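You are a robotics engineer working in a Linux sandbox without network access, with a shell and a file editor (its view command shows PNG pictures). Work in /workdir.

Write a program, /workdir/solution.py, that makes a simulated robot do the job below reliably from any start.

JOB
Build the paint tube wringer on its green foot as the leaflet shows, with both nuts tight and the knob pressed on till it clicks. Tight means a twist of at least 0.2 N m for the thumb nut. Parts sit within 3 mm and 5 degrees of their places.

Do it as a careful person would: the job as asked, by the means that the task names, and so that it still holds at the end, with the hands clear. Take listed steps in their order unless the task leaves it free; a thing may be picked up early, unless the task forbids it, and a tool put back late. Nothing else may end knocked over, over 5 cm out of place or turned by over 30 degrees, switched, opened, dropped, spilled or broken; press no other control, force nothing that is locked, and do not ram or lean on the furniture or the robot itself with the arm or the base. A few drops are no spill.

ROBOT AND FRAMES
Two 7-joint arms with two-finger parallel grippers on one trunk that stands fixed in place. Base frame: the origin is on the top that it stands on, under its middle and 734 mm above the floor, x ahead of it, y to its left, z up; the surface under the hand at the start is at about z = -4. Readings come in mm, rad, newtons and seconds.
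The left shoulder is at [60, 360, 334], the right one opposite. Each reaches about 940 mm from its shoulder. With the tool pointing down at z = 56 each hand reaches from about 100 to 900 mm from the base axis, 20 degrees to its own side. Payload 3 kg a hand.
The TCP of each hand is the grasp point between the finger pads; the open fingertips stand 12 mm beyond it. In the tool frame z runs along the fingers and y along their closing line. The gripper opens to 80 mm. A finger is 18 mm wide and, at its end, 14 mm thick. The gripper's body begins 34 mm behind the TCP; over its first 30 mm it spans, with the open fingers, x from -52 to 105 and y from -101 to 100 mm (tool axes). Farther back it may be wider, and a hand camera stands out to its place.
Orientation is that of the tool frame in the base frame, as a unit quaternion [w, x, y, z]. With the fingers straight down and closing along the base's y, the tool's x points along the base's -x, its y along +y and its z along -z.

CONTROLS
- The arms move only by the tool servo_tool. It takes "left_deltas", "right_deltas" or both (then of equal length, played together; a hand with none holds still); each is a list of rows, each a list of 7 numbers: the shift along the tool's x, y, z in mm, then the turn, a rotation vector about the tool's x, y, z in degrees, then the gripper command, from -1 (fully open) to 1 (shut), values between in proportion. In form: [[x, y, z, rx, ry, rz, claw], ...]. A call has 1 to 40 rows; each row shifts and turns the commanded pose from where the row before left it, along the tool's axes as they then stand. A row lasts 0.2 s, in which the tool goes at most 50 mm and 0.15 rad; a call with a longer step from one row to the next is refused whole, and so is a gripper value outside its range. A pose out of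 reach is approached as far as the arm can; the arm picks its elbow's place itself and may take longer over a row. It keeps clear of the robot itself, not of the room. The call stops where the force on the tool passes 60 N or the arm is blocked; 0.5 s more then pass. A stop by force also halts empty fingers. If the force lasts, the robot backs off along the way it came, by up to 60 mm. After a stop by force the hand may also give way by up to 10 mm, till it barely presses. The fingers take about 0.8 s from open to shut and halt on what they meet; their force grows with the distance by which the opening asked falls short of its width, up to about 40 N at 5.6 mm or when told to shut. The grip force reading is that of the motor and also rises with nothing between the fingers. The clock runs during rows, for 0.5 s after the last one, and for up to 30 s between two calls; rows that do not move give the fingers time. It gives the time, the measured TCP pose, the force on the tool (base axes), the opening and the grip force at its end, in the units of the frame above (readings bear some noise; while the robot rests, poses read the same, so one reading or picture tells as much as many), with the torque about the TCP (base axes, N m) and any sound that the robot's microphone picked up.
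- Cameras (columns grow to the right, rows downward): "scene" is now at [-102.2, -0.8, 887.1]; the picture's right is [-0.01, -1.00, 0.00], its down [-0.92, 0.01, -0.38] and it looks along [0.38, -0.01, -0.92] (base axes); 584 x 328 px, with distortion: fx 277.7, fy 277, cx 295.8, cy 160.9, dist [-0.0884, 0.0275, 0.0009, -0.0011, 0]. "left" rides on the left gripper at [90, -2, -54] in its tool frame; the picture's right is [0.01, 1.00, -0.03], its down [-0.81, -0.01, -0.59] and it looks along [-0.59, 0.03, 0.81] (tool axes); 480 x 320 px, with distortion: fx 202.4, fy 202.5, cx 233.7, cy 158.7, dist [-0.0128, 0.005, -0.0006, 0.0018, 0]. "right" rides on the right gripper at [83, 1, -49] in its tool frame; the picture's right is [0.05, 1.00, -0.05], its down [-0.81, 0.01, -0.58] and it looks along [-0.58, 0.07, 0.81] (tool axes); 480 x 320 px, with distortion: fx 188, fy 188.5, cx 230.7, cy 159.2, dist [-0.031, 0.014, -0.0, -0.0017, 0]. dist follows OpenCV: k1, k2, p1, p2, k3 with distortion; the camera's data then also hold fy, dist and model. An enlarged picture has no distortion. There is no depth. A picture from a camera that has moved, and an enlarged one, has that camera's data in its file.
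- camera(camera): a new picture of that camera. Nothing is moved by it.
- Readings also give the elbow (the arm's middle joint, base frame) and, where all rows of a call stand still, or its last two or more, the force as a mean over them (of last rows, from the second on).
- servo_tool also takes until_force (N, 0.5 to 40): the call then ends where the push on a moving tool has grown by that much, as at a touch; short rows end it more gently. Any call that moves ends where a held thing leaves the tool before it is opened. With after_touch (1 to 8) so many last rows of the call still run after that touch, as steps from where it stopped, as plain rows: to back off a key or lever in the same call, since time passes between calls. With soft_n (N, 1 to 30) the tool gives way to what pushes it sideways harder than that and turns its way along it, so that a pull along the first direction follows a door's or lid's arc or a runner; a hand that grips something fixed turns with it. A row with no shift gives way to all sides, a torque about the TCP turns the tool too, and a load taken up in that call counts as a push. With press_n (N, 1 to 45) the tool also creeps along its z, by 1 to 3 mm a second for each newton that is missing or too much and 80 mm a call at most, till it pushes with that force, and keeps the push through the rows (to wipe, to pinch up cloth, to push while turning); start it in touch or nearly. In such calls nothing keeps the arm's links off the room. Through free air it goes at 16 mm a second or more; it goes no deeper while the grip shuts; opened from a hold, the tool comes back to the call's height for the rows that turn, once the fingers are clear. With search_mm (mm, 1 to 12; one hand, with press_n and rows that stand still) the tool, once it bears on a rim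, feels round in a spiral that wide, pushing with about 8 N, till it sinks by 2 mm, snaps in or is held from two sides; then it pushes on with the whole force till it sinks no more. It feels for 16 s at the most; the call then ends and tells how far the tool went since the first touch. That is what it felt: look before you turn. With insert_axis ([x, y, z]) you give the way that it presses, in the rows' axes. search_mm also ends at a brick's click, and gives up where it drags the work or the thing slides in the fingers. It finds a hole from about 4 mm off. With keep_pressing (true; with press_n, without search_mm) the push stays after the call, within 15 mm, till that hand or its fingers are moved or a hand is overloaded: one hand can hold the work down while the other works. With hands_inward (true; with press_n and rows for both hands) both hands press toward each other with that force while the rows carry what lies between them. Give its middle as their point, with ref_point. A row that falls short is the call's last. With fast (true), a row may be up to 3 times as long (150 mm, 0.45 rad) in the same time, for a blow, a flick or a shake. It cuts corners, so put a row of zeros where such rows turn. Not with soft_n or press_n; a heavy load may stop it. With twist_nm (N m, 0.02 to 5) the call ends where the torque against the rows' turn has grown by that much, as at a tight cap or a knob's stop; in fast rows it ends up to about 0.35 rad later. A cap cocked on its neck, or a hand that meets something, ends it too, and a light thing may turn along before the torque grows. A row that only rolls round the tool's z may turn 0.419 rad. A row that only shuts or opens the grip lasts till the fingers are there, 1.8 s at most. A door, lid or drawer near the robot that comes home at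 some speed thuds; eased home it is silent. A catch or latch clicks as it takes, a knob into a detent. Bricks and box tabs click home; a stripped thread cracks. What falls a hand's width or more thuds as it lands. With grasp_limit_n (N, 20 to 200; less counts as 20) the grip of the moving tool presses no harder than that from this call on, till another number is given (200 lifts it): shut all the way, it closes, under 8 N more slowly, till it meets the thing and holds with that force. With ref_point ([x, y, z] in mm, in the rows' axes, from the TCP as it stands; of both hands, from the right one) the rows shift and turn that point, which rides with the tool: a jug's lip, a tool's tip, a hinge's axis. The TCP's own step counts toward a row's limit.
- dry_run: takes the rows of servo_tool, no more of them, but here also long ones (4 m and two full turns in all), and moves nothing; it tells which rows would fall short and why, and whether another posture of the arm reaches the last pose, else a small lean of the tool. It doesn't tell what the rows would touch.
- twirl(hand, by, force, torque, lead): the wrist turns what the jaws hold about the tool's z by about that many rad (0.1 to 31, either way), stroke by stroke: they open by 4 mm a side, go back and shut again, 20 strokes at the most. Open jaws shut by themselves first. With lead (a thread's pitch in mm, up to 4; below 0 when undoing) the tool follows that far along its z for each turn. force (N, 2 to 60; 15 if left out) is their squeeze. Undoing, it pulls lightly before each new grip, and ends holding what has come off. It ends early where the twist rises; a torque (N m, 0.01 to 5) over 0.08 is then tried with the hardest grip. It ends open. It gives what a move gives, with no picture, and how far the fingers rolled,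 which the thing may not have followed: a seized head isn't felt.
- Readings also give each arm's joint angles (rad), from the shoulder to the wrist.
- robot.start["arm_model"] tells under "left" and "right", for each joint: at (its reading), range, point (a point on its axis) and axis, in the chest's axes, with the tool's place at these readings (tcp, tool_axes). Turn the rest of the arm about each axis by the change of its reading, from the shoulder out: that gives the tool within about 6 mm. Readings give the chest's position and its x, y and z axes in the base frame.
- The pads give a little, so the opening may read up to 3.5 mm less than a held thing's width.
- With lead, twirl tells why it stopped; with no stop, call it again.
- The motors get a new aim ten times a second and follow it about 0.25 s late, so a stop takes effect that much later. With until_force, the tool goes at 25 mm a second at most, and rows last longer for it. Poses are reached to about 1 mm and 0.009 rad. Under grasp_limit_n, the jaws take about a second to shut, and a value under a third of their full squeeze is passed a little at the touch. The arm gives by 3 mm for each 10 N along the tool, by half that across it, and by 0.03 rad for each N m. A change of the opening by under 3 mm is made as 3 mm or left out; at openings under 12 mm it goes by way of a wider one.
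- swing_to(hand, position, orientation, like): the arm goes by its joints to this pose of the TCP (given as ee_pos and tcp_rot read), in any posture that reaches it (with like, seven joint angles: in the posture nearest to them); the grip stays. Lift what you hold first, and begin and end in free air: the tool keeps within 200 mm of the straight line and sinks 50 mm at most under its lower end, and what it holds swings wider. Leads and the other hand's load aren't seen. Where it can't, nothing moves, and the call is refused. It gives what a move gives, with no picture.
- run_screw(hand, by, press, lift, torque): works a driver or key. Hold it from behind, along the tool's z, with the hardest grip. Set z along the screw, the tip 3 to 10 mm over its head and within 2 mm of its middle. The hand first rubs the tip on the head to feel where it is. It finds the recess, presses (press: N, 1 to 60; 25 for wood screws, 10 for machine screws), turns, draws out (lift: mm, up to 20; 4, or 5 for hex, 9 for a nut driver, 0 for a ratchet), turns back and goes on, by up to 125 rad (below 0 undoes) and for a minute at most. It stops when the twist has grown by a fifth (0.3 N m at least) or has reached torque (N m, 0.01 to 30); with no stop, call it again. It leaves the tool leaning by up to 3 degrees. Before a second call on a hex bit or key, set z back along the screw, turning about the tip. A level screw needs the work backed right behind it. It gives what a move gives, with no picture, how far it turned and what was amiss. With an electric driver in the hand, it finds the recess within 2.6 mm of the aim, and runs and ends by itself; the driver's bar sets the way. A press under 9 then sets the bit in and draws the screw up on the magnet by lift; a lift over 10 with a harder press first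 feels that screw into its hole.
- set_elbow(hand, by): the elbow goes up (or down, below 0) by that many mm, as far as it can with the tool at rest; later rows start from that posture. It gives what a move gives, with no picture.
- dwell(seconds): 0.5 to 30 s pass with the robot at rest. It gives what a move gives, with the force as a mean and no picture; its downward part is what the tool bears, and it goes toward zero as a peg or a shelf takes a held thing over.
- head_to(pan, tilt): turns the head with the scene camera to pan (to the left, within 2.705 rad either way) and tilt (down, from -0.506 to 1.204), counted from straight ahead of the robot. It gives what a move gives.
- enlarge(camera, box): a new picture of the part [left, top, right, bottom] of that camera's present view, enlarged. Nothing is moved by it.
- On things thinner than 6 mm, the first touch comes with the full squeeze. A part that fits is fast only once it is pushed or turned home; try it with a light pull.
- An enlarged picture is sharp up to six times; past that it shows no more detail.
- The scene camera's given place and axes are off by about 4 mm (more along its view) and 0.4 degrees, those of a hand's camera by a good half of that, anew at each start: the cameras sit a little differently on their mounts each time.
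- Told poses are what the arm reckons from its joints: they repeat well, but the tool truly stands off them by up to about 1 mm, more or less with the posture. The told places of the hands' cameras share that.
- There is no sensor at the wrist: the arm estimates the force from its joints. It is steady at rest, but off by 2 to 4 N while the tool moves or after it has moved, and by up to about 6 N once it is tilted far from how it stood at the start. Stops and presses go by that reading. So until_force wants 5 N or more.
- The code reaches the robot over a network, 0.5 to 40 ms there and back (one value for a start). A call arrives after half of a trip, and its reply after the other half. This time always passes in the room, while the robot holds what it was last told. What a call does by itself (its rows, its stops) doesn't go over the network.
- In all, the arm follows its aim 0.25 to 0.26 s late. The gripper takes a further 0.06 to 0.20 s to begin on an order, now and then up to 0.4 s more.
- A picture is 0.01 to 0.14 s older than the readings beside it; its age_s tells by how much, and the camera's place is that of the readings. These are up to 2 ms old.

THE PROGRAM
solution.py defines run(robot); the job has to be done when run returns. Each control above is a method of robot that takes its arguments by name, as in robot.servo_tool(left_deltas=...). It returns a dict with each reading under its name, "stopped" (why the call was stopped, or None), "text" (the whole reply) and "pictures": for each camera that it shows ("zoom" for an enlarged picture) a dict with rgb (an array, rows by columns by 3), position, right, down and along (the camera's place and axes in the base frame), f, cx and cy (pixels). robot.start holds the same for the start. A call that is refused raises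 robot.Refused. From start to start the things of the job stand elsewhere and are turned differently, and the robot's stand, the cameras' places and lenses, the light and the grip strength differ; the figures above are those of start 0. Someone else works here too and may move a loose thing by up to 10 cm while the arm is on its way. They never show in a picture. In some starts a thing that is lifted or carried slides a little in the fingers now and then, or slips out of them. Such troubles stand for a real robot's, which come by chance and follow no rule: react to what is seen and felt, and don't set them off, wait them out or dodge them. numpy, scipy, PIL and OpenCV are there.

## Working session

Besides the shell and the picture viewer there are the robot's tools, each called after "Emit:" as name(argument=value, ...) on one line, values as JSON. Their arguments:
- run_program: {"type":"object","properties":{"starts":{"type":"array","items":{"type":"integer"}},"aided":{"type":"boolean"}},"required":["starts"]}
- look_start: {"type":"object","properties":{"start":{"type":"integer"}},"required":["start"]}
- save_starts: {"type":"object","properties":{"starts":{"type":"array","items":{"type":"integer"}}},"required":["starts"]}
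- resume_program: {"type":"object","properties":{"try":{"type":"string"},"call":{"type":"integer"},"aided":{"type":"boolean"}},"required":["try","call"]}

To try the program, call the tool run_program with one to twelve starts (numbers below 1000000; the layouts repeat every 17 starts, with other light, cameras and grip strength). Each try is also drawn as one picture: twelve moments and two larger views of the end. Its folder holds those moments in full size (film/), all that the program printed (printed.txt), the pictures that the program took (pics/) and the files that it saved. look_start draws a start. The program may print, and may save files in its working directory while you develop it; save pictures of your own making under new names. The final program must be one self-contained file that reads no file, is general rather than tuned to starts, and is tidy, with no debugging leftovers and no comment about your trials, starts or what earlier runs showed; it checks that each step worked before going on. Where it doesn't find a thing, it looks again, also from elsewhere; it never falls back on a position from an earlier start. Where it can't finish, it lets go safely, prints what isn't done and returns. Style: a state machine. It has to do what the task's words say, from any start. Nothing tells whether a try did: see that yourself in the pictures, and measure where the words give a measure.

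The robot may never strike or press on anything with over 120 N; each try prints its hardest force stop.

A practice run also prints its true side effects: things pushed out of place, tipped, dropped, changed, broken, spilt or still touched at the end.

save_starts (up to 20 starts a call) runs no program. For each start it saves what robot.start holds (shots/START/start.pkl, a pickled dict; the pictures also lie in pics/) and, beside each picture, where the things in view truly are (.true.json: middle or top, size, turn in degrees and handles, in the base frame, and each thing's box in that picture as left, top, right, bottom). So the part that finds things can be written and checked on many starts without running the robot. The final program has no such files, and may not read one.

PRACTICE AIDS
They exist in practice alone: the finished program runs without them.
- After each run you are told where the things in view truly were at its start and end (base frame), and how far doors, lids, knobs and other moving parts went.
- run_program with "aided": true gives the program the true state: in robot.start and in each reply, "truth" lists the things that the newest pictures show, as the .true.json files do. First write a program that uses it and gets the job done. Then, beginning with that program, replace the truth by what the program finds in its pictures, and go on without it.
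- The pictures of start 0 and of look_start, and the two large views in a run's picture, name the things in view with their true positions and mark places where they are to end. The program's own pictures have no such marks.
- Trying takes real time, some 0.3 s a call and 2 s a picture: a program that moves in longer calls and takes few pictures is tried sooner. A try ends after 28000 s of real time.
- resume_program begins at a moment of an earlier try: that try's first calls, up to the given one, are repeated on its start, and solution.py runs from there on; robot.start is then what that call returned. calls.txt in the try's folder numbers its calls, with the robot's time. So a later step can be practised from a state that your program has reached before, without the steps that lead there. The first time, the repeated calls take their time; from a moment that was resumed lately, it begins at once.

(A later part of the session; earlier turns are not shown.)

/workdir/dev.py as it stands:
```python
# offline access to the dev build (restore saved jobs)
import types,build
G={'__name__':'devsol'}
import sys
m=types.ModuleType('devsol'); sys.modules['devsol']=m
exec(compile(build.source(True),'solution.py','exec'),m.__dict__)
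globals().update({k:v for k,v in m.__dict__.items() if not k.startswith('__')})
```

Emit:
run_program(starts=[36,37,42,47,48,39,45,34,35,38,40,41], aided=true)

```text
start 36: the program ran to its end; ended at 1330 s after 594 calls; force stops 0; side effects: none; picture: runs/036_start36/film.png
truly, at the start (base frame, mm): brass saddle middle [269.0, -284.0, 4.0], turned 151.0 degrees; brass saddle middle [180.0, -293.0, 4.0], turned -136.0 degrees; spacer block middle [389.0, -296.0, 4.0], turned 30.0 degrees; spacer block middle [380.0, -529.0, 4.0], turned 86.0 degrees; drive roller middle [318.0, -148.0, 11.0], turned 25.0 degrees; top roller middle [365.0, -113.0, 11.0], turned 25.0 degrees; bridge plate middle [320.0, -706.0, 11.0], turned -71.0 degrees; thumb nut middle [304.0, -353.0, -3.0], turned 107.0 degrees; thumb nut middle [448.0, -695.0, -3.0], turned 22.0 degrees; winding knob middle [321.0, -815.0, 17.0], turned 123.0 degrees; leaflet middle [592.0, -469.0, 118.0], turned -93.0 degrees; head rail middle [420.0, 43.0, -4.0], turned -29.0 degrees; roller board middle [340.0, -126.0, -4.0], turned -65.0 degrees
truly, at the end (base frame, mm): brass saddle middle [306.0, -503.0, 15.0], turned 87.0 degrees; brass saddle middle [311.0, -405.0, 15.0], turned -93.0 degrees; spacer block middle [305.0, -503.0, 44.0], turned -93.0 degrees; spacer block middle [311.0, -405.0, 44.0], turned 87.0 degrees; top block middle [311.0, -406.0, 67.0], turned -93.0 degrees; top block middle [306.0, -503.0, 67.0], turned -93.0 degrees; drive roller middle [307.0, -464.0, 29.0], turned -3.0 degrees; top roller middle [308.0, -454.0, 57.0], turned 177.0 degrees; bridge plate middle [308.0, -453.0, 80.0], turned 87.0 degrees; thumb nut middle [297.0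, -405.0, 91.0], turned -146.0 degrees; thumb nut middle [320.0, -503.0, 91.0], turned -167.0 degrees; winding knob middle [304.0, -529.0, 29.0], turned -3.0 degrees; easel base middle [379.0, 524.0, 7.0], turned -93.0 degrees
1613s 594 calls; [72] [72 117s] approach ASIDE top block [ 197. -455.   -1.] right cost 6.8 lean 30 | [77] the top block needs another grasp. | [110] [110 280s] approach ASIDE brass saddle [ 180. -292.    4.] left cost 5.5 lean 15 | [121] the hand was stopped on its way. | [171] the jaws missed the drive roller. x2 | [301] the jaws missed the top roller. | [362] [362 805s] approach ASIDE top block [ 197. -456.   -0.] right cost 11.0 lean 28 | [370] the top block has moved. | [372] [372 828s] approach ASIDE top block [ 197. -456.    0.] right cost 16.6 lean 29 | [377] the top block is not where it was. | [378] [378 849s] approach ASIDE top block [ 219. -372.   -1.] left cost 9.9 lean 15 | [594] The wringer is built.

start 37: the program ran to its end; ended at 835 s after 455 calls; force stops 0; side effects: none; picture: runs/036_start37/film.png
truly, at the start (base frame, mm): brass saddle middle [276.0, -212.0, 10.0], turned 147.0 degrees; brass saddle middle [147.0, -75.0, 10.0], turned -119.0 degrees; spacer block middle [429.0, -281.0, 10.0], turned -110.0 degrees; top block middle [520.0, -482.0, 4.0], turned 13.0 degrees; top block middle [184.0, -32.0, 4.0], turned 106.0 degrees; drive roller middle [397.0, -143.0, 17.0], turned 37.0 degrees; top roller middle [455.0, -146.0, 17.0], turned 165.0 degrees; bridge plate middle [432.0, -499.0, 15.0], turned 98.0 degrees; thumb nut middle [533.0, -705.0, 1.0], turned 159.0 degrees; thumb nut middle [338.0, -460.0, 9.0], turned 98.0 degrees; winding knob middle [342.0, -593.0, 23.0],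 turned -20.0 degrees; bridge board middle [370.0, -522.0, 2.0], turned -110.0 degrees; leaflet middle [628.0, -259.0, 118.0], turned -85.0 degrees; roller board middle [428.0, -139.0, 0.0], turned -105.0 degrees
truly, at the end (base frame, mm): brass saddle middle [348.0, -377.0, 22.0], turned 94.0 degrees; brass saddle middle [340.0, -269.0, 22.0], turned -86.0 degrees; spacer block middle [340.0, -268.0, 54.0], turned -86.0 degrees; spacer block middle [348.0, -378.0, 54.0], turned 94.0 degrees; top block middle [349.0, -378.0, 81.0], turned 94.0 degrees; drive roller middle [345.0, -335.0, 38.0], turned 4.0 degrees; top roller middle [344.0, -323.0, 70.0], turned -176.0 degrees; bridge plate middle [344.0, -324.0, 95.0], turned -86.0 degrees; thumb nut middle [325.0, -270.0, 107.0], turned 22.0 degrees; winding knob middle [350.0, -408.0, 38.0], turned 4.0 degrees; easel base middle [292.0, 656.0, 11.0], turned -86.0 degrees
961s 455 calls; [73] the arm did not go the planned way. | [455] The wringer is built.

start 42: the program ran to its end; ended at 844 s after 442 calls; force stops 0; side effects: none; picture: runs/036_start42/film.png
truly, at the start (base frame, mm): brass saddle middle [146.0, 22.0, 12.0], turned 86.0 degrees; brass saddle middle [110.0, 130.0, 12.0], turned 143.0 degrees; spacer block middle [468.0, 67.0, 12.0], turned -144.0 degrees; spacer block middle [231.0, -141.0, 12.0], turned -138.0 degrees; top block middle [425.0, -70.0, 7.0], turned -57.0 degrees; top block middle [161.0, -214.0, 7.0], turned 116.0 degrees; drive roller middle [296.0, 177.0, 18.0], turned 149.0 degrees; top roller middle [353.0, 157.0, 18.0], turned -31.0 degrees; bridge plate middle [340.0, -304.0, 19.0], turned 118.0 degrees; thumb nut middle [328.0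, -122.0, 5.0], turned -97.0 degrees; thumb nut middle [519.0, -353.0, 5.0], turned 43.0 degrees; winding knob middle [333.0, -400.0, 25.0], turned -157.0 degrees; leaflet middle [613.0, -17.0, 129.0], turned -94.0 degrees; roller board middle [327.0, 173.0, 3.0], turned -121.0 degrees
truly, at the end (base frame, mm): spacer block middle [327.0, -47.0, 51.0], turned 87.0 degrees; drive roller middle [329.0, -9.0, 37.0], turned 176.0 degrees; bridge plate middle [330.0, 2.0, 88.0], turned -94.0 degrees; thumb nut middle [341.0, -47.0, 98.0], turned 84.0 degrees; thumb nut middle [319.0, 50.0, 98.0], turned -83.0 degrees; winding knob middle [325.0, -73.0, 37.0], turned -4.0 degrees; steel cup middle [341.0, 536.0, 13.0], turned -147.0 degrees; steel cup middle [350.0, 611.0, 13.0], turned -150.0 degrees
1118s 442 calls; [442] The wringer is built.

start 47: the program ran to its end; ended at 979 s after 504 calls; force stops 0; side effects: none; picture: runs/036_start47/film.png
truly, at the start (base frame, mm): brass saddle middle [160.0, 145.0, 8.0], turned 17.0 degrees; brass saddle middle [427.0, 22.0, 8.0], turned -58.0 degrees; spacer block middle [233.0, 282.0, 8.0], turned 38.0 degrees; spacer block middle [136.0, -202.0, 8.0], turned -113.0 degrees; top block middle [281.0, 229.0, 2.0], turned -88.0 degrees; top block middle [206.0, 108.0, 2.0], turned 16.0 degrees; drive roller middle [351.0, 392.0, 15.0], turned 158.0 degrees; top roller middle [415.0, 380.0, 15.0], turned 158.0 degrees; bridge plate middle [388.0, -160.0, 13.0], turned -118.0 degrees; thumb nut middle [164.0, 27.0, -1.0], turned 99.0 degrees; thumb nut middle [548.0, -244.0, -1.0], turned 100.0 degrees; winding knob middle [317.0, -238.0, 21.0], turned 152.0 degrees; leaflet middle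 [600.0, 141.0, 130.0], turned -88.0 degrees; roller board middle [385.0, 393.0, -3.0], turned -112.0 degrees; bridge board middle [347.0, -176.0, 0.0], turned -118.0 degrees
truly, at the end (base frame, mm): brass saddle middle [319.0, 74.0, 21.0], turned -88.0 degrees; spacer block middle [314.0, 184.0, 53.0], turned 92.0 degrees; spacer block middle [319.0, 74.0, 53.0], turned 92.0 degrees; top block middle [315.0, 185.0, 80.0], turned -88.0 degrees; drive roller middle [317.0, 117.0, 36.0], turned 2.0 degrees; top roller middle [317.0, 129.0, 68.0], turned -178.0 degrees; bridge plate middle [317.0, 130.0, 95.0], turned -88.0 degrees; thumb nut middle [299.0, 184.0, 106.0], turned 151.0 degrees; thumb nut middle [335.0, 74.0, 106.0], turned -155.0 degrees; winding knob middle [320.0, 43.0, 36.0], turned -178.0 degrees
1134s 504 calls; [184] the spacer block needs another grasp. | [285] the top block has moved. | [295] the top block is not where it was. | [452] the arm did not go the planned way. | [453] [453 1039s] approach ASIDE knob [ 317. -236.   20.] left cost 1.9 lean 0 | [504] The wringer is built.

start 48: the program ran to its end; ended at 917 s after 502 calls; force stops 0; side effects: none; picture: runs/036_start48/film.png
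truly, at the start (base frame, mm): brass saddle middle [129.0, 168.0, 9.0], turned -120.0 degrees; brass saddle middle [216.0, 4.0, 9.0], turned -92.0 degrees; spacer block middle [280.0, -263.0, 9.0], turned -132.0 degrees; top block middle [382.0, 220.0, 4.0], turned 37.0 degrees; top block middle [270.0, 45.0, 4.0], turned -87.0 degrees; drive roller middle [328.0, -105.0, 15.0], turned 166.0 degrees; top roller middle [387.0, -107.0, 15.0], turned -14.0 degrees; bridge plate middle [330.0, 469.0, 16.0], turned 78.0 degrees; thumb nut middle [126.0, -152.0, 1.0], turned 44.0 degrees; thumb nut middle [132.0, -90.0, 1.0], turned 157.0 degrees; winding knob middle [306.0, 366.0, 23.0], turned -178.0 degrees; leaflet middle [525.0, 208.0, 126.0], turned -90.0 degrees
truly, at the end (base frame, mm): brass saddle middle [269.0, 112.0, 22.0], turned -89.0 degrees; spacer block middle [269.0, 113.0, 54.0], turned -89.0 degrees; top block middle [268.0, 222.0, 80.0], turned 90.0 degrees; drive roller middle [269.0, 155.0, 37.0], turned 1.0 degrees; top roller middle [268.0, 166.0, 69.0], turned -179.0 degrees; bridge plate middle [268.0, 168.0, 95.0], turned -89.0 degrees; thumb nut middle [252.0, 222.0, 107.0], turned -9.0 degrees; thumb nut middle [285.0, 113.0, 107.0], turned -92.0 degrees; winding knob middle [270.0, 82.0, 37.0], turned 1.0 degrees
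1067s 502 calls; [197] the spacer block has to be taken anew. x2 | [502] The wringer is built.

start 39: the program ran to its end; ended at 925 s after 459 calls; force stops 0; side effects: none; picture: runs/036_start39/film.png
truly, at the start (base frame, mm): brass saddle middle [104.0, 215.0, 14.0], turned 115.0 degrees; brass saddle middle [193.0, 181.0, 14.0], turned -10.0 degrees; spacer block middle [167.0, -87.0, 14.0], turned 11.0 degrees; spacer block middle [300.0, 188.0, 14.0], turned -35.0 degrees; top block middle [413.0, -31.0, 9.0], turned -49.0 degrees; top block middle [498.0, -273.0, 9.0], turned -118.0 degrees; drive roller middle [300.0, 305.0, 21.0], turned -1.0 degrees; top roller middle [363.0, 332.0, 21.0], turned 3.0 degrees; bridge plate middle [347.0, -212.0, 21.0], turned 76.0 degrees; thumb nut middle [212.0, 50.0, 6.0], turned -1.0 degrees; thumb nut middle [99.0, -227.0, 6.0], turned 113.0 degrees; winding knob middle [324.0, -315.0, 27.0], turned 141.0 degrees; leaflet middle [574.0, 83.0, 136.0], turned -87.0 degrees; head rail middle [449.0, 599.0, 5.0], turned -28.0 degrees; steel cup middle [269.0, 584.0, 13.0], turned -129.0 degrees; roller board middle [331.0, 331.0, 5.0], turned -87.0 degrees
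truly, at the end (base frame, mm): top block middle [325.0, 0.0, 79.0], turned 90.0 degrees; drive roller middle [325.0, 40.0, 40.0], turned 180.0 degrees; top roller middle [325.0, 52.0, 69.0], turned 180.0 degrees; bridge plate middle [325.0, 51.0, 93.0], turned 90.0 degrees; thumb nut middle [339.0, 1.0, 103.0], turned -146.0 degrees; thumb nut middle [310.0, 101.0, 103.0], turned 54.0 degrees; winding knob middle [325.0, -27.0, 40.0], turned 180.0 degrees; steel cup middle [269.0, 584.0, 13.0], turned -129.0 degrees
1088s 459 calls; [459] The wringer is built.

start 45: the program ran to its end; ended at 892 s after 504 calls; force stops 0; side effects: none; picture: runs/036_start45/film.png
truly, at the start (base frame, mm): brass saddle middle [179.0, -41.0, 9.0], turned 152.0 degrees; brass saddle middle [395.0, -99.0, 9.0], turned 96.0 degrees; spacer block middle [200.0, 240.0, 9.0], turned 0.0 degrees; spacer block middle [170.0, -216.0, 9.0], turned -30.0 degrees; top block middle [326.0, 319.0, 4.0], turned 103.0 degrees; drive roller middle [308.0, 140.0, 15.0], turned -165.0 degrees; top roller middle [364.0, 167.0, 15.0], turned -165.0 degrees; bridge plate middle [442.0, -290.0, 14.0], turned -112.0 degrees; thumb nut middle [455.0, 23.0, 1.0], turned -132.0 degrees; thumb nut middle [460.0, -45.0, 1.0], turned -144.0 degrees; winding knob middle [369.0, -384.0, 23.0], turned -22.0 degrees; leaflet middle [622.0, 14.0, 135.0], turned -87.0 degrees; bridge board middle [400.0, -313.0, 1.0], turned -112.0 degrees; roller board middle [333.0, 159.0, -2.0], turned -75.0 degrees
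truly, at the end (base frame, mm): brass saddle middle [354.0, -77.0, 22.0], turned -85.0 degrees; brass saddle middle [345.0, 34.0, 22.0], turned -85.0 degrees; spacer block middle [353.0, -77.0, 54.0], turned -85.0 degrees; drive roller middle [350.0, -33.0, 38.0], turned -175.0 degrees; top roller middle [349.0, -21.0, 70.0], turned 5.0 degrees; bridge plate middle [348.0, -21.0, 97.0], turned -85.0 degrees; thumb nut middle [328.0, 33.0, 108.0], turned -71.0 degrees; thumb nut middle [370.0, -76.0, 108.0], turned 74.0 degrees; winding knob middle [356.0, -108.0, 38.0], turned 5.0 degrees; head rail middle [375.0, 542.0, -1.0], turned 5.0 degrees
1042s 504 calls; [74] [74 103s] approach ASIDE thumb nut [460. -44.  -1.] left cost 1.5 lean 0 | [291] the top block needs another grasp. | [504] The wringer is built.

start 34: the program ran to its end; ended at 801 s after 430 calls; force stops 0; side effects: none; picture: runs/036_start34/film.png
truly, at the start (base frame, mm): brass saddle middle [399.0, -136.0, 11.0], turned -42.0 degrees; brass saddle middle [80.0, 152.0, 11.0], turned 47.0 degrees; spacer block middle [303.0, 283.0, 11.0], turned 25.0 degrees; spacer block middle [251.0, -183.0, 11.0], turned -107.0 degrees; top block middle [287.0, 101.0, 6.0], turned 166.0 degrees; top block middle [422.0, -2.0, 6.0], turned 58.0 degrees; drive roller middle [386.0, 268.0, 17.0], turned 153.0 degrees; top roller middle [449.0, 251.0, 17.0], turned -27.0 degrees; bridge plate middle [432.0, -255.0, 18.0], turned -89.0 degrees; thumb nut middle [127.0, -212.0, 3.0], turned -162.0 degrees; thumb nut middle [270.0, -281.0, 3.0], turned -48.0 degrees; winding knob middle [401.0, -366.0, 24.0], turned 29.0 degrees; leaflet middle [616.0, 30.0, 129.0], turned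 -91.0 degrees; bridge board middle [402.0, -292.0, 5.0], turned -89.0 degrees; roller board middle [419.0, 266.0, 2.0], turned -117.0 degrees
truly, at the end (base frame, mm): brass saddle middle [338.0, -38.0, 22.0], turned 83.0 degrees; drive roller middle [342.0, 0.0, 36.0], turned 174.0 degrees; top roller middle [343.0, 11.0, 64.0], turned -5.0 degrees; bridge plate middle [344.0, 11.0, 87.0], turned 85.0 degrees; thumb nut middle [353.0, -39.0, 98.0], turned -32.0 degrees; thumb nut middle [333.0, 61.0, 98.0], turned 159.0 degrees; winding knob middle [336.0, -65.0, 36.0], turned -5.0 degrees; steel cup middle [315.0, 528.0, 11.0], turned -86.0 degrees; steel cup middle [351.0, 643.0, 11.0], turned -60.0 degrees
985s 430 calls; [430] The wringer is built.

start 35: the program ran to its end; ended at 929 s after 540 calls; force stops 2, the hardest at 88 N; side effects: none; picture: runs/036_start35/film.png
truly, at the start (base frame, mm): brass saddle middle [236.0, 290.0, 14.0], turned 144.0 degrees; brass saddle middle [405.0, -61.0, 14.0], turned 96.0 degrees; spacer block middle [389.0, 49.0, 14.0], turned 150.0 degrees; spacer block middle [221.0, -177.0, 14.0], turned -134.0 degrees; top block middle [219.0, 72.0, 9.0], turned -74.0 degrees; top block middle [138.0, -149.0, 9.0], turned -63.0 degrees; drive roller middle [360.0, 169.0, 20.0], turned -155.0 degrees; top roller middle [407.0, 205.0, 20.0], turned 25.0 degrees; bridge plate middle [474.0, -306.0, 22.0], turned -137.0 degrees; thumb nut middle [215.0, -293.0, 6.0], turned 154.0 degrees; winding knob middle [428.0, -416.0, 28.0], turned -166.0 degrees; leaflet middle [595.0, -51.0, 125.0], turned -84.0 degrees; roller board middle [381.0, 193.0, 3.0], turned -65.0 degrees; bridge board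 middle [422.0, -352.0, 8.0], turned -85.0 degrees; head rail middle [357.0, 430.0, 4.0], turned 26.0 degrees
truly, at the end (base frame, mm): brass saddle middle [319.0, -135.0, 27.0], turned 96.0 degrees; spacer block middle [319.0, -135.0, 59.0], turned -83.0 degrees; top block middle [319.0, -135.0, 85.0], turned -84.0 degrees; drive roller middle [314.0, -92.0, 43.0], turned -174.0 degrees; top roller middle [313.0, -80.0, 74.0], turned -174.0 degrees; bridge plate middle [314.0, -81.0, 100.0], turned -84.0 degrees; thumb nut middle [335.0, -133.0, 112.0], turned 63.0 degrees; thumb nut middle [291.0, -27.0, 112.0], turned 150.0 degrees; winding knob middle [322.0, -165.0, 43.0], turned 6.0 degrees; clamp bar middle [354.0, 673.0, 12.0], turned -53.0 degrees; ledge middle [237.0, 661.0, 14.0], turned -84.0 degrees
1001s 540 calls; [336] the hand was stopped on its way. x2 | [352] the arm did not go the planned way. x2 | [365] the hand was stopped on its way. x3 | [425] the thumb nut is not where it was. | [540] The wringer is built.

start 38: the program ran to its end; ended at 964 s after 525 calls; force stops 0; side effects: none; picture: runs/036_start38/film.png
truly, at the start (base frame, mm): brass saddle middle [257.0, 127.0, 8.0], turned -128.0 degrees; brass saddle middle [194.0, -19.0, 8.0], turned 144.0 degrees; spacer block middle [493.0, 444.0, 8.0], turned -73.0 degrees; spacer block middle [470.0, 124.0, 8.0], turned 144.0 degrees; top block middle [526.0, 342.0, 3.0], turned 139.0 degrees; top block middle [363.0, 6.0, 3.0], turned 78.0 degrees; drive roller middle [380.0, 272.0, 15.0], turned -10.0 degrees; top roller middle [447.0, 272.0, 15.0], turned 170.0 degrees; bridge plate middle [413.0, -130.0, 14.0], turned -87.0 degrees; thumb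 nut middle [108.0, -210.0, 0.0], turned 144.0 degrees; thumb nut middle [302.0, -318.0, 0.0], turned 13.0 degrees; winding knob middle [405.0, -234.0, 21.0], turned -179.0 degrees; leaflet middle [637.0, 73.0, 120.0], turned -97.0 degrees; bridge board middle [406.0, -153.0, 1.0], turned -91.0 degrees; roller board middle [415.0, 278.0, -2.0], turned -100.0 degrees; head rail middle [485.0, 599.0, -2.0], turned -34.0 degrees
truly, at the end (base frame, mm): brass saddle middle [340.0, 41.0, 20.0], turned -98.0 degrees; brass saddle middle [352.0, 147.0, 20.0], turned 83.0 degrees; spacer block middle [352.0, 146.0, 51.0], turned -97.0 degrees; spacer block middle [340.0, 40.0, 51.0], turned 83.0 degrees; top block middle [341.0, 41.0, 77.0], turned 83.0 degrees; drive roller middle [345.0, 82.0, 35.0], turned -7.0 degrees; top roller middle [346.0, 93.0, 66.0], turned -7.0 degrees; bridge plate middle [347.0, 94.0, 91.0], turned -96.0 degrees; thumb nut middle [337.0, 148.0, 103.0], turned -123.0 degrees; thumb nut middle [356.0, 39.0, 103.0], turned -70.0 degrees; winding knob middle [336.0, 11.0, 35.0], turned -7.0 degrees; steel cup middle [321.0, 664.0, 7.0], turned -111.0 degrees
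1098s 525 calls; [56] [56 74s] approach ASIDE top block [364.   7.   2.] left cost 4.6 lean 15 | [90] the brass saddle slipped out of the fingers. | [99] [99 156s] approach ASIDE brass saddle [315. -15.  -3.] left cost 10.6 lean 15 | [126] the brass saddle is not where it was. | [160] [160 249s] approach ASIDE brass saddle [130. -68.  -0.] right cost 12.9 lean 15 | [189] the brass saddle needs another grasp. | [525] The wringer is built.

start 40: the program ran to its end; ended at 1027 s after 538 calls; force stops 1, the hardest at 78 N; side effects: none; picture: runs/036_start40/film.png
truly, at the start (base frame, mm): brass saddle middle [156.0, 205.0, 6.0], turned -63.0 degrees; brass saddle middle [254.0, 38.0, 6.0], turned -141.0 degrees; spacer block middle [226.0, -77.0, 6.0], turned -94.0 degrees; spacer block middle [471.0, -164.0, 6.0], turned -122.0 degrees; top block middle [262.0, 343.0, 1.0], turned -76.0 degrees; drive roller middle [368.0, 191.0, 12.0], turned -175.0 degrees; top roller middle [428.0, 207.0, 12.0], turned -175.0 degrees; bridge plate middle [389.0, -250.0, 12.0], turned -105.0 degrees; thumb nut middle [365.0, -457.0, -2.0], turned -16.0 degrees; thumb nut middle [139.0, -82.0, -2.0], turned -87.0 degrees; winding knob middle [336.0, -345.0, 19.0], turned -15.0 degrees; leaflet middle [614.0, -41.0, 127.0], turned -85.0 degrees; bridge board middle [354.0, -277.0, 0.0], turned -105.0 degrees; roller board middle [397.0, 204.0, -3.0], turned -85.0 degrees
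truly, at the end (base frame, mm): brass saddle middle [335.0, -115.0, 18.0], turned 94.0 degrees; spacer block middle [336.0, -115.0, 47.0], turned -85.0 degrees; spacer block middle [327.0, -14.0, 47.0], turned 94.0 degrees; drive roller middle [332.0, -75.0, 32.0], turned -175.0 degrees; top roller middle [331.0, -64.0, 61.0], turned 5.0 degrees; bridge plate middle [331.0, -65.0, 85.0], turned -85.0 degrees; thumb nut middle [350.0, -113.0, 96.0], turned -162.0 degrees; thumb nut middle [312.0, -15.0, 96.0], turned 66.0 degrees; winding knob middle [338.0, -143.0, 32.0], turned 5.0 degrees; head rail middle [355.0, 500.0, -3.0], turned 5.0 degrees
1324s 538 calls; [186] the right spacer block caught on its way down. x2 | [421] the thumb nut is not where it was. | [458] the left thumb nut is not fast in its place. | [492] the knob did not click home. x3 | [538] The wringer is built.

start 41: the program ran to its end; ended at 850 s after 468 calls; force stops 0; side effects: none; picture: runs/036_start41/film.png
truly, at the start (base frame, mm): brass saddle middle [405.0, -308.0, 10.0], turned -122.0 degrees; brass saddle middle [260.0, -405.0, 10.0], turned -78.0 degrees; spacer block middle [194.0, 43.0, 10.0], turned 35.0 degrees; spacer block middle [534.0, -469.0, 10.0], turned 168.0 degrees; top block middle [258.0, -102.0, 4.0], turned -123.0 degrees; drive roller middle [358.0, 33.0, 16.0], turned -172.0 degrees; top roller middle [414.0, 52.0, 16.0], turned -172.0 degrees; bridge plate middle [455.0, -451.0, 16.0], turned -80.0 degrees; thumb nut middle [198.0, -91.0, 1.0], turned 90.0 degrees; thumb nut middle [333.0, -341.0, 1.0], turned 112.0 degrees; winding knob middle [446.0, -567.0, 24.0], turned 10.0 degrees; bridge board middle [434.0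, -493.0, 3.0], turned -80.0 degrees; leaflet middle [614.0, -153.0, 119.0], turned -87.0 degrees; roller board middle [385.0, 48.0, -1.0], turned -82.0 degrees
truly, at the end (base frame, mm): brass saddle middle [343.0, -253.0, 23.0], turned -84.0 degrees; brass saddle middle [331.0, -143.0, 23.0], turned 96.0 degrees; spacer block middle [331.0, -143.0, 55.0], turned -84.0 degrees; spacer block middle [343.0, -253.0, 55.0], turned -84.0 degrees; drive roller middle [339.0, -210.0, 38.0], turned -174.0 degrees; top roller middle [337.0, -198.0, 71.0], turned -174.0 degrees; bridge plate middle [337.0, -198.0, 97.0], turned 96.0 degrees; thumb nut middle [359.0, -251.0, 109.0], turned -4.0 degrees; thumb nut middle [315.0, -145.0, 109.0], turned -93.0 degrees; winding knob middle [346.0, -284.0, 38.0], turned 6.0 degrees; clamp bar middle [352.0, 553.0, 9.0], turned -84.0 degrees; ledge middle [257.0, 543.0, 10.0], turned -84.0 degrees; clamp rest middle [360.0, 554.0, 0.0], turned -84.0 degrees
976s 468 calls; [251] the top block has moved. | [292] the top block is not where it was. | [468] The wringer is built.
```

```bash
cd /workdir; cp -r src src_036; awk '/^\[3[2-7][0-9] /{p=1} /^\[38[0-9] /{p=0} p' runs/036_start35/log.txt | cut -c1-250
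```

```text
[322 508s] check
   097 foot foot d [-0.3 -0.1  0.3] [0.1 0.1 0.1] sup 0.86/402 0.80/281 
   098 check top block d [-0.4  0.2  0.8] [ 1.1 -0.1 -0.1] sup 0.87/112 
[326 511s] accept
[326 511s] choose
[326 512s] approach bridge plate [ 474. -306.   22.] right cost 0.5 lean 1
[331 516s] inspect
   099 part bridge plate d [-1.1  0.9  1. ] [-0.2  0.9 -0.6] sup 0.92/194 0.909
[333 518s] grasp
   100 near bridge plate d [-0.   0.1 -0.1] [0.2 0.  0. ] sup 0.94/194 
   STOP servo_tool stopped in row 5 (right hand): the force on the tool changed by as much as was asked; the commanded pose now lies on the row's line, as far along as the tool got
Hitch: the hand was stopped on its way.
[336 520s] recover
[338 522s] choose
[338 522s] approach bridge plate [ 473. -306.   23.] right cost 1.7 lean 0
[341 526s] inspect
   101 part knob d [-0.7  1.9  1.8] [-0.7 -0.2  1. ] sup 0.71/100 0.657
   102 part bridge plate d [-0.1 -0.1  0.4] [ 0.5 -0.4  0.1] sup 0.91/194 0.895
[344 530s] grasp
   103 near bridge plate d [-0.1 -0.1 -0.1] [-0.1  0.1  0. ] sup 0.91/194 
   STOP servo_tool stopped in row 5 (right hand): the force on the tool changed by as much as was asked; the commanded pose now lies on the row's line, as far along as the tool got
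Hitch: the hand was stopped on its way.
[347 532s] recover
[349 534s] choose
[349 535s] approach bridge plate [ 473. -306.   23.] left cost 2.3 lean 0
   STOP swing_to stopped (left hand): the force on the tool passed its limit at 88 N (the readings are from after the stop); the commanded pose is now the measured one
Hitch: the arm did not go the planned way.
[352 541s] recover
[353 542s] choose
[353 543s] approach bridge plate [ 473. -306.   23.] left cost 5.3 lean 0
   STOP swing_to stopped (left hand): the force on the tool passed its limit at 63 N (the readings are from after the stop); the commanded pose is now the measured one
Hitch: the arm did not go the planned way.
[354 544s] recover
[355 545s] choose
[355 545s] approach bridge plate [ 473. -306.   23.] right cost 7.0 lean 30
[359 549s] inspect
   104 part bridge plate d [ 0.4  0.8 -0.4] [-0.2  0.  -0.1] sup 0.95/178 0.954
[361 550s] grasp
   105 near bridge plate d [ 0.1 -0.1 -0.1] [-0.2 -0.   0. ] sup 0.91/154 
   STOP servo_tool stopped in row 5 (right hand): the force on the tool changed by as much as was asked; the commanded pose now lies on the row's line, as far along as the tool got
Hitch: the hand was stopped on its way.
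[365 553s] recover
[367 555s] choose
[367 556s] approach bridge plate [ 473. -305.   22.] right cost 7.9 lean 30
[372 560s] inspect
   106 part bridge plate d [-1.5 -1.1  0.3] [ 0.4 -0.4  0. ] sup 0.91/178 0.908
[374 561s] grasp
   107 near bridge plate d [0.2 0.  0.1] [-0.   0.2  0. ] sup 0.91/178 
   STOP servo_tool stopped in row 5 (right hand): the force on the tool changed by as much as was asked; the commanded pose now lies on the row's line, as far along as the tool got
Hitch: the hand was stopped on its way.
[377 564s] recover
[379 565s] choose
[379 568s] approach bridge plate [ 472. -306.   23.] right cost 9.8 lean 26
```

```bash
cd /workdir; awk '/^\[1[6-9][0-9] /{p=1} /^\[21[0-9] /{p=0} /^\[4[2-9][0-9] /{p=1}  p' runs/036_start40/log.txt | cut -c1-200
```

```text
[162 221s] accept
[162 221s] choose
[162 222s] approach right spacer block [226. -80.   4.] left cost 3.2 lean 1
[164 225s] inspect
   054 part spacer block d [1.6 2.9 0. ] [ 0.5 -0.2 -0.1] sup 0.89/154 0.846
[166 226s] grasp
   055 near spacer block d [-0.2  0.1  0.5] [ 0.1 -0.   0. ] sup 0.83/147 
[172 232s] carry
   056 held spacer block d [ 0.5  0.6 -0.1] [ 0.1 -0.2  0.2] sup 0.64/120 -0.593
[175 239s] align
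   057 held spacer block d [-0.4  0.1  0.4] [0.1 0.6 0. ] sup 0.81/119 -0.593
   058 foot foot d [-1.6  0.5  1.3] [ 0.  -0.1 -0.1] sup 0.32/490 0.24/184 
[180 243s] lower
   STOP servo_tool stopped in row 9 (left hand): the force on the tool changed by as much as was asked; the commanded pose now lies on the row's line, as far along as the tool got
   advanced 44.7 [ 1.2  1.  -0.3]
   059 held spacer block d [-0.  -0.2  0.1] [-0.  -0.2  0. ] sup 0.80/119 -0.593
   STOP servo_tool stopped in row 4 (left hand): the force on the tool changed by as much as was asked; the commanded pose now lies on the row's line, as far along as the tool got
   advanced 45.0 [4.  0.3 0.1]
   060 held spacer block d [-0.   0.1  0. ] [0.  0.2 0.1] sup 0.85/119 -0.593
   lowered [ 0.7  0.8 45. ] [ 0.3 -0.4  0.2] [4.  0.3 0.1]
Hitch: the right spacer block caught on its way down.
[186 250s] recover
[188 253s] carry
   061 held spacer block d [ 0.  -0.  -0.1] [ 0.  -0.1 -0.1] sup 0.81/119 -0.593
[190 255s] align
   062 held spacer block d [ 0.1  0.  -0. ] [ 0.  -0.   0.1] sup 0.82/119 -0.593
   063 foot foot d [-1.6  0.5  1.2] [ 0.  -0.1 -0.1] sup 0.33/489 0.22/182 
[195 259s] lower
   STOP servo_tool stopped in row 5 (left hand): the force on the tool changed by as much as was asked; the commanded pose now lies on the row's line, as far along as the tool got
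   advanced 60.7 [1.6 1.4 0. ]
   064 held spacer block d [ 0.   0.3 -0.1] [-0.1 -0.  -0. ] sup 0.82/120 -0.593
   STOP servo_tool stopped in row 10 (left hand): the force on the tool changed by as much as was asked; the commanded pose now lies on the row's line, as far along as the tool got
   advanced 44.6 [2.1 1.1 0.2]
   065 held spacer block d [ 0.2 -0.2  0.2] [0.  0.  0.1] sup 0.78/119 -0.593
   lowered [ 0.9  0.  44.8] [ 0.3 -0.5  0.4] [2.1 1.1 0.2]
Hitch: the right spacer block caught on its way down.
[201 272s] recover
[203 276s] carry
   066 held spacer block d [-0.2  0.1  0. ] [ 0.1 -0.2  0.1] sup 0.78/120 -0.593
[205 283s] align
   067 held spacer block d [-0.1 -0.1 -0.1] [-0.1 -0.  -0.1] sup 0.77/119 -0.593
   068 foot foot d [-1.5  0.5  1.8] [-0. -0. -0.] sup 0.31/488 0.27/179 
[421 799s] recover
[422 799s] choose
[422 800s] approach left thumb nut [ 199. -114.   -3.] left cost 3.9 lean 0
[424 802s] inspect
   125 part thumb nut d [-0.   1.3 -0.5] [-0.   0.3  1.1] sup 0.96/70 0.957
[426 802s] grasp
   126 near thumb nut d [ 0.4 -0.4  0.9] [-0.1 -0.4 -0.8] sup 0.96/70 
[432 808s] carry
   127 held thumb nut d [-0.1  0.2 -0.2] [0.3 0.1 0. ] sup 0.95/55 -0.788
[435 811s] align
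   128 held thumb nut d [-0.   0.1 -0.1] [ 0.1 -0.2  0. ] sup 0.95/55 -0.788
   129 foot foot d [0.6 0.7 1.2] [ 0.  -0.2 -0.1] sup 0.89/117 0.77/48 
[440 813s] start_nut
   STOP servo_tool stopped in row 10 (left hand): the force on the tool changed by as much as was asked; the commanded pose now lies on the row's line, as far along as the tool got
   advanced 7.7 [ 0.4  1.4 -0.6]
   130 held thumb nut d [ 0.1 -0.2  0. ] [0.2 0.  0.1] sup 0.92/56 -0.788
[443 817s] tighten
   131 foot foot d [1.  0.9 1.1] [ 0.  -0.2 -0.1] sup 0.95/77 0.28/18 
   twirl ['fingers rolled: 16.581'] 41.6
   at [ 1.06 -2.13 -1.98] [  0.53  -0.03 -51.66]
   STOP twirl the force on the tool passed its limit at 78 N (the readings are from after the stop); the commanded pose is now the measured one
   twirl ['fingers rolled: 10.036'] 33.9
   at [-0.14 -0.83 -2.28] [ -0.04  -0.21 144.53]
[454 982s] check
   132 foot foot d [ 0.2 -1.1  2.5] [ 0.2 -0.1 -0.1] sup 0.77/304 0.78/70 
   133 check thumb nut d [-0.1 -0.   1.1] [0.1 0.  0.6] sup 0.74/71 
[458 984s] reject
Hitch: the left thumb nut is not fast in its place.
[458 984s] recover
[459 985s] tighten
   134 foot foot d [-0.1 -0.7  1.3] [ 0.2 -0.  -0.2] sup 0.83/288 0.89/62 
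   STOP twirl the twist at the wrist rose to the torque asked for
   twirl ['fingers rolled: 13.788'] 40.6
   at [ 1.46  0.36 -1.74] [ -0.14   0.8  -23.16]
[466 1049s] check
   135 foot foot d [-0.1 -0.2  1.4] [ 0.1 -0.1 -0.1] sup 0.70/221 0.77/38 
   136 check thumb nut d [-0.4 -0.1  0.4] [ 0.1 -0.3 -0.2] sup 0.64/71 
[470 1051s] accept
[470 1051s] choose
[470 1053s] approach knob [ 335. -347.   13.] right cost 4.6 lean 30
[475 1059s] inspect
   137 part knob d [0.4 2.1 3.6] [ 1.1 -0.3  0.4] sup 1.04/181 0.864
[477 1060s] grasp
   138 near knob d [-0.1 -0.4  1. ] [-1.9  0.5 -0.1] sup 0.79/181 
[483 1065s] carry
   139 held knob d [0.2 0.2 1.8] [ 0.8 -0.2 -0. ] sup 0.89/136 -1.181
[485 1067s] align
   140 held knob d [-0.1 -0.  -0.2] [-0. -0. -0.] sup 0.86/134 -1.181
   141 foot foot d [-0.5  0.   0.5] [-0.   0.1 -0.1] sup 0.38/65 0.37/61 
[490 1071s] press_knob
   STOP servo_tool stopped in row 38 (right hand): the force on the tool changed by as much as was asked; the commanded pose now lies on the row's line, as far along as the tool got
   advanced 17.6 [-2.7 -1.5 -1.2]
   felt 17.584109831316912 [-0.2 -8.6 -2.6] False
Hitch: the knob did not click home.
[492 1127s] recover
[494 1130s] carry
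   142 held knob d [ 0.2 -0.1  0. ] [ 0.2  0.  -0.1] sup 0.83/135 -1.181
[496 1132s] align
   143 held knob d [0. 0. 0.] [-0.1 -0.   0.1] sup 0.88/134 -1.181
   144 foot foot d [-0.7 -0.3  0.3] [-0.  0.  0.] sup 0.31/81 0.24/77 
[501 1134s] press_knob
   STOP servo_tool stopped in row 38 (right hand): the force on the tool changed by as much as was asked; the commanded pose now lies on the row's line, as far along as the tool got
   advanced 17.8 [-2.4 -1.8 -1.2]
   felt 17.939247698012284 [-1.8 -9.3 -3.6] False
Hitch: the knob did not click home.
[503 1190s] recover
[505 1194s] carry
   145 held knob d [ 0.1 -0.1 -0.1] [0.2 0.  0. ] sup 0.89/131 -1.181
[507 1195s] align
   146 held knob d [-0.1 -0.  -0. ] [ 0.  0. -0.] sup 0.90/131 -1.181
   147 foot foot d [-0.3  0.5  0.7] [-0.   0.1 -0.1] sup 0.26/74 0.27/70 
[512 1198s] press_knob
   STOP servo_tool stopped in row 38 (right hand): the force on the tool changed by as much as was asked; the commanded pose now lies on the row's line, as far along as the tool got
   advanced 17.7 [-1.2 -1.1 -0.9]
   felt 17.74379781311142 [-0.3 -6.3 -1.2] False
Hitch: the knob did not click home.
[514 1263s] recover
[516 1267s] carry
   148 held knob d [ 0.  -0.1  0.3] [-0. -0. -0.] sup 0.90/137 -1.181
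[519 1274s] align
   149 held knob d [-0.2  0.6  0. ] [0.1 0.  0. ] sup 0.85/135 -1.181
   150 foot foot d [ 0.7 -1.9  2.3] [-0. -0.  0.] sup 0.49/126 0.46/126 
[524 1276s] press_knob
   STOP servo_tool stopped in row 28 (right hand): the force on the tool changed by as much as was asked; the commanded pose now lies on the row's line, as far along as the tool got
   advanced 17.2 [-2.6  0.3 -1. ]
   STOP servo_tool stopped in row 2 (right hand): it sank and bears again, or is held from two sides; the commanded pose is now the measured one
   felt 0.8653346993258733 [-2.3 -1.7 -1.7] False
   STOP servo_tool stopped in row 11 (right hand): the force on the tool changed by as much as was asked; the commanded pose now lies on the row's line, as far along as the tool got
    heard: snap
   advanced -0.4 [-1.8 -0.5 -1.4]
[530 1318s] check
   151 foot foot d [0.2 1.1 1.2] [-0.1  0.  -0. ] sup 0.50/96 0.45/96 
   152 check knob d [ 0.4  0.2 -0.2] [0.2 0.  0.2] sup 0.61/118 
[534 1320s] accept
[534 1320s] choose
[534 1320s] finish
The wringer is built.
```

```bash
cd /workdir; cat notes.py; head -60 runs/036_start40/log.txt | cut -c1-200; ls runs/036_start35/ | grep -v '^[dn][0-9]'; sed -n 345,360p runs/036_start35/calls.txt | cut -c1-400
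```

```text
from dev import *
import dev, pickle, glob
def load_note(p):
    d=pickle.load(open(p,'rb')); vs=[]
    for v in d['views']:
        w=View(dict(rgb=cv2.imdecode(v['png'],1),f=v['f'],cx=v['cx'],cy=v['cy']),v['pose'])
        w.blockers=[Ball(*P[:3,3],h[0]) if b else Solid(P,h,r) for b,P,h,r in v['blockers']]; vs.append(w)
    d['views']=vs; d['thing']=Thing(eval(d['kind']),d['pose'],d['scale']); return d
def draw(view,shape=None,pose=None,k=2):
    im=np.uint8(np.clip(view.rgb[...,::-1]*max(1,110/view.rgb.mean()),0,255)); im=cv2.resize(im,None,fx=k,fy=k,interpolation=cv2.INTER_CUBIC)
    if shape is not None:
        _,px,n=view.trace(shape,pose)
        if len(px):
            near=max(0.9,0.25*view.pixels_per_mm(pose[:3,3])); o,s=view.edges_across(px,n,math.ceil(near)); g=np.minimum(2*(s*(abs(o)<near)).max(1),1)
            for u,gg in zip(px,g): cv2.circle(im,tuple(np.round(((u+.5)*k-.5)*8).astype(int).tolist()),int(5*k),(0,255,0) if gg>.5 else (0,0,255),-1,cv2.LINE_AA,3)
    return im
def sheet(ims,cols,out='/tmp/s.png'):
    h=max(i.shape[0] for i in ims); w=max(i.shape[1] for i in ims); S=np.zeros((h*math.ceil(len(ims)/cols),w*cols,3),np.uint8)
    for k,i in enumerate(ims): S[k//cols*h:k//cols*h+i.shape[0],k%cols*w:k%cols*w+i.shape[1]]=i
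    cv2.imwrite(out,S)
[0 0s] prepare
   pads 0.92 159.0
   handicap 0.0 [-0.7  1.2  2.2] [ 0.  -0.  -0.1]
   pads 0.88 119.0
   handicap 0.0 [-2.8 -3.4  1.7] [-0.  0.  0.]
[13 8s] seek_foot
   001 foot foot [333.7 -67.2   8. ] [0.  0.  4.7] sup 0.87/619 [0.87 0.98]
   leaflet 0.93 [523.3 -53.1  -4.3] [  3.1 -59.8   4.5] [153.59 216.46  30.92]
[16 16s] measure_foot
   002 foot foot d [-2.   2.8 -5.4] [ 0.  -0.2 -0. ] sup 0.82/643 
   003 foot foot d [-1.9  2.8 -3.1] [-1.1 -1.  -0.1] sup 0.80/653 
   004 foot foot d [-2.6  4.2 -6.2] [ 0.2 -0.1 -0.2] sup 0.83/649 
   005 foot foot d [-2.3  4.4 -5. ] [ 0.1 -0.2 -0.3] sup 0.73/646 
   006 foot foot d [-3.   3.5 -6. ] [ 0.1 -0.   0.1] sup 0.73/649 
   007 foot foot d [-2.9  3.9 -4.6] [ 0.  -0.  -0.1] sup 0.72/643 
   scales [1006.82  995.24  996.72] [330.66 -62.52  -1.17] [329.97 -64.75  -1.91] [329.58 -65.46  -1.73]
[36 37s] true_up_head
   008 head foot d [ 8.4 -3.8  0. ] [0. 0. 0.] sup 0.79/619 -13.596
[39 41s] survey
   009 scan_blue drive roller [367.3 204.3   5.9] [ 72.4 -66.6  73. ] sup 0.81/211 [0.76 1.  ]
   010 scan_red top block [260.8 345.1  -4.8] [-0.5  0.2 14. ] sup 0.92/156 [0.88 1.  ]
   011 scan_brass brass saddle [252.7  38.5  -0.5] [  0.1   0.1 129.2] sup 0.88/188 [0.83 0.3  1.  ]
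   012 scan_black spacer block [ 471.8 -164.6    0.6] [ -0.2   0.1 148.1] sup 0.83/190 [0.81 0.35 1.  ]
   013 scan_steel top roller [429.9 209.9   4.6] [ 72.1 -66.6  73. ] sup 0.69/181 [0.65 1.  ]
   014 scan_steel top roller [427.9 209.    8.5] [ 60.4 -81.8  88.1] sup 0.70/166 [0.53 1.  ]
   015 scan_steel top roller [393.1 177.7   8.6] [  2.5 -89.9   2.5] sup 0.42/122 [0.35 1.  ]
   016 scan_brass thumb nut [ 364.3 -459.6   -6.7] [ 0.   0.1 -0.4] sup 0.87/72 [0.17 0.88 1.  ]
   017 scan_black knob [ 334.8 -346.8   13.4] [-80.5 -61.3 -80.5] sup 0.88/185 [0.35 0.81 1.  ]
   018 scan_black spacer block [224.4 -76.9   0.2] [-0.  -0.1 -3.7] sup 0.83/192 [0.76 0.5  1.  ]
   019 scan_green bridge plate [ 390.1 -252.9    3.9] [  0.   -0.6 165.4] sup 0.96/235 [0.94 1.  ]
   020 scan_brass brass saddle [153.9 206.3  -0.8] [-0.1  0.3 27.3] sup 0.78/189 [0.71 0.34 1.  ]
   021 scan_brass thumb nut [136.6 -82.4  -7. ] [-0.   0.  15.8] sup 0.82/72 [0.14 0.81 1.  ]
[56 67s] search
   022 scan_black knob [314.  -99.8  14.4] [ 42.2 -82.4  42.3] sup 0.62/59 [0.25 0.36 0.  ]
   023 scan_black knob [304.4  13.   15. ] [ 27.1 -87.   27.1] sup 0.58/77 [0.26 0.35 0.  ]
   024 scan_red top block [ 228.5 -441.7   -3.2] [ -0.5  -0.  111.7] sup 0.92/153 [0.87 1.  ]
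   025 scan_black knob [ 331.4 -123.8   15.7] [  6.2 -90.    6.2] sup 0.39/140 [0.21 0.32 0.  ]
[66 84s] choose
[66 85s] approach right brass saddle [253.  39.  -1.] left cost 4.0 lean 0
[70 90s] inspect
   026 part brass saddle d [ 2.  -2.3  4.2] [-0.4 -0.5 -0.4] sup 0.90/152 0.865
   027 part spacer block d [ 1.3 -2.8  4.1] [-0.5 -0.  -0. ] sup 0.87/195 0.861
[73 92s] grasp
   028 near brass saddle d [-0.2  0.3  0.6] [-0.1 -0.  -0.1] sup 0.87/147 
[79 98s] carry
   029 held brass saddle d [-0.3  0.3  1.3] [1.  0.6 0.1] sup 0.78/120 -0.593
[82 110s] align
   030 held brass saddle d [ 0.3 -0.1 -0.1] [-0.   0.2  0.1] sup 0.82/119 -0.593
   031 foot foot d [-0.   1.1  1.3] [-0.  -0.  -0.1] sup 0.81/554 0.86/329 
[87 114s] lower
   advanced 0.3 [ 5.6  0.9 -0.5]
   advanced -0.5 [ 3.4  1.6 -1.1]
   032 held brass saddle d [-0.7 -0.   0. ] [-0.  -0.1 -0.3] sup 0.86/75 -0.593
   lowered [-1.1  0.4 -0.5] [-0.  -0.2 -0.4] [ 3.4  1.6 -1.1]
[92 132s] check
   033 foot foot d [-0.2  1.   1.3] [-0.   0.  -0.1] sup 0.83/566 0.90/341 
   034 check brass saddle d [-0.2 -0.6  3.2] [-0.1  0.3 -0.5] sup 0.84/108 
   035 foot foot d [0.3 2.7 0.8] [ 0.  -0.1  0. ] sup 0.92/549 0.88/535 
   036 check brass saddle d [-0.3 -0.4  0.3] [ 0. -0. -0.] sup 0.89/150 
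[104 141s] accept
calls.txt
film
film.png
job0037.pkl
job0069.pkl
job0086.pkl
job0096.pkl
job0100.pkl
job0120.pkl
job0134.pkl
job0138.pkl
job0156.pkl
job0164.pkl
job0168.pkl
job0187.pkl
job0197.pkl
job0201.pkl
job0217.pkl
job0227.pkl
job0231.pkl
job0246.pkl
job0256.pkl
job0260.pkl
job0279.pkl
job0289.pkl
job0293.pkl
job0312.pkl
job0322.pkl
job0326.pkl
job0336.pkl
job0338.pkl
job0347.pkl
job0349.pkl
job0352.pkl
job0353.pkl
job0354.pkl
job0355.pkl
job0365.pkl
job0367.pkl
job0377.pkl
job0379.pkl
job0387.pkl
job0389.pkl
job0403.pkl
job0411.pkl
job0415.pkl
job0425.pkl
job0426.pkl
job0444.pkl
job0452.pkl
job0463.pkl
job0467.pkl
job0482.pkl
job0490.pkl
job0502.pkl
job0506.pkl
job0521.pkl
job0532.pkl
job0536.pkl
log.txt
pics
printed.txt
solution.py
345 404.2 s servo_tool
346 404.2 s enlarge
347 406.3 s servo_tool
348 407.8 s servo_tool
349 408.9 s dwell
350 412.2 s swing_to
351 415.0 s swing_to
352 417.6 s swing_to
353 418.6 s dwell
354 420.6 s swing_to
355 421.7 s dwell
356 423.9 s swing_to
357 425.7 s swing_to
358 427.3 s swing_to
359 428.5 s servo_tool
360 428.5 s enlarge
```

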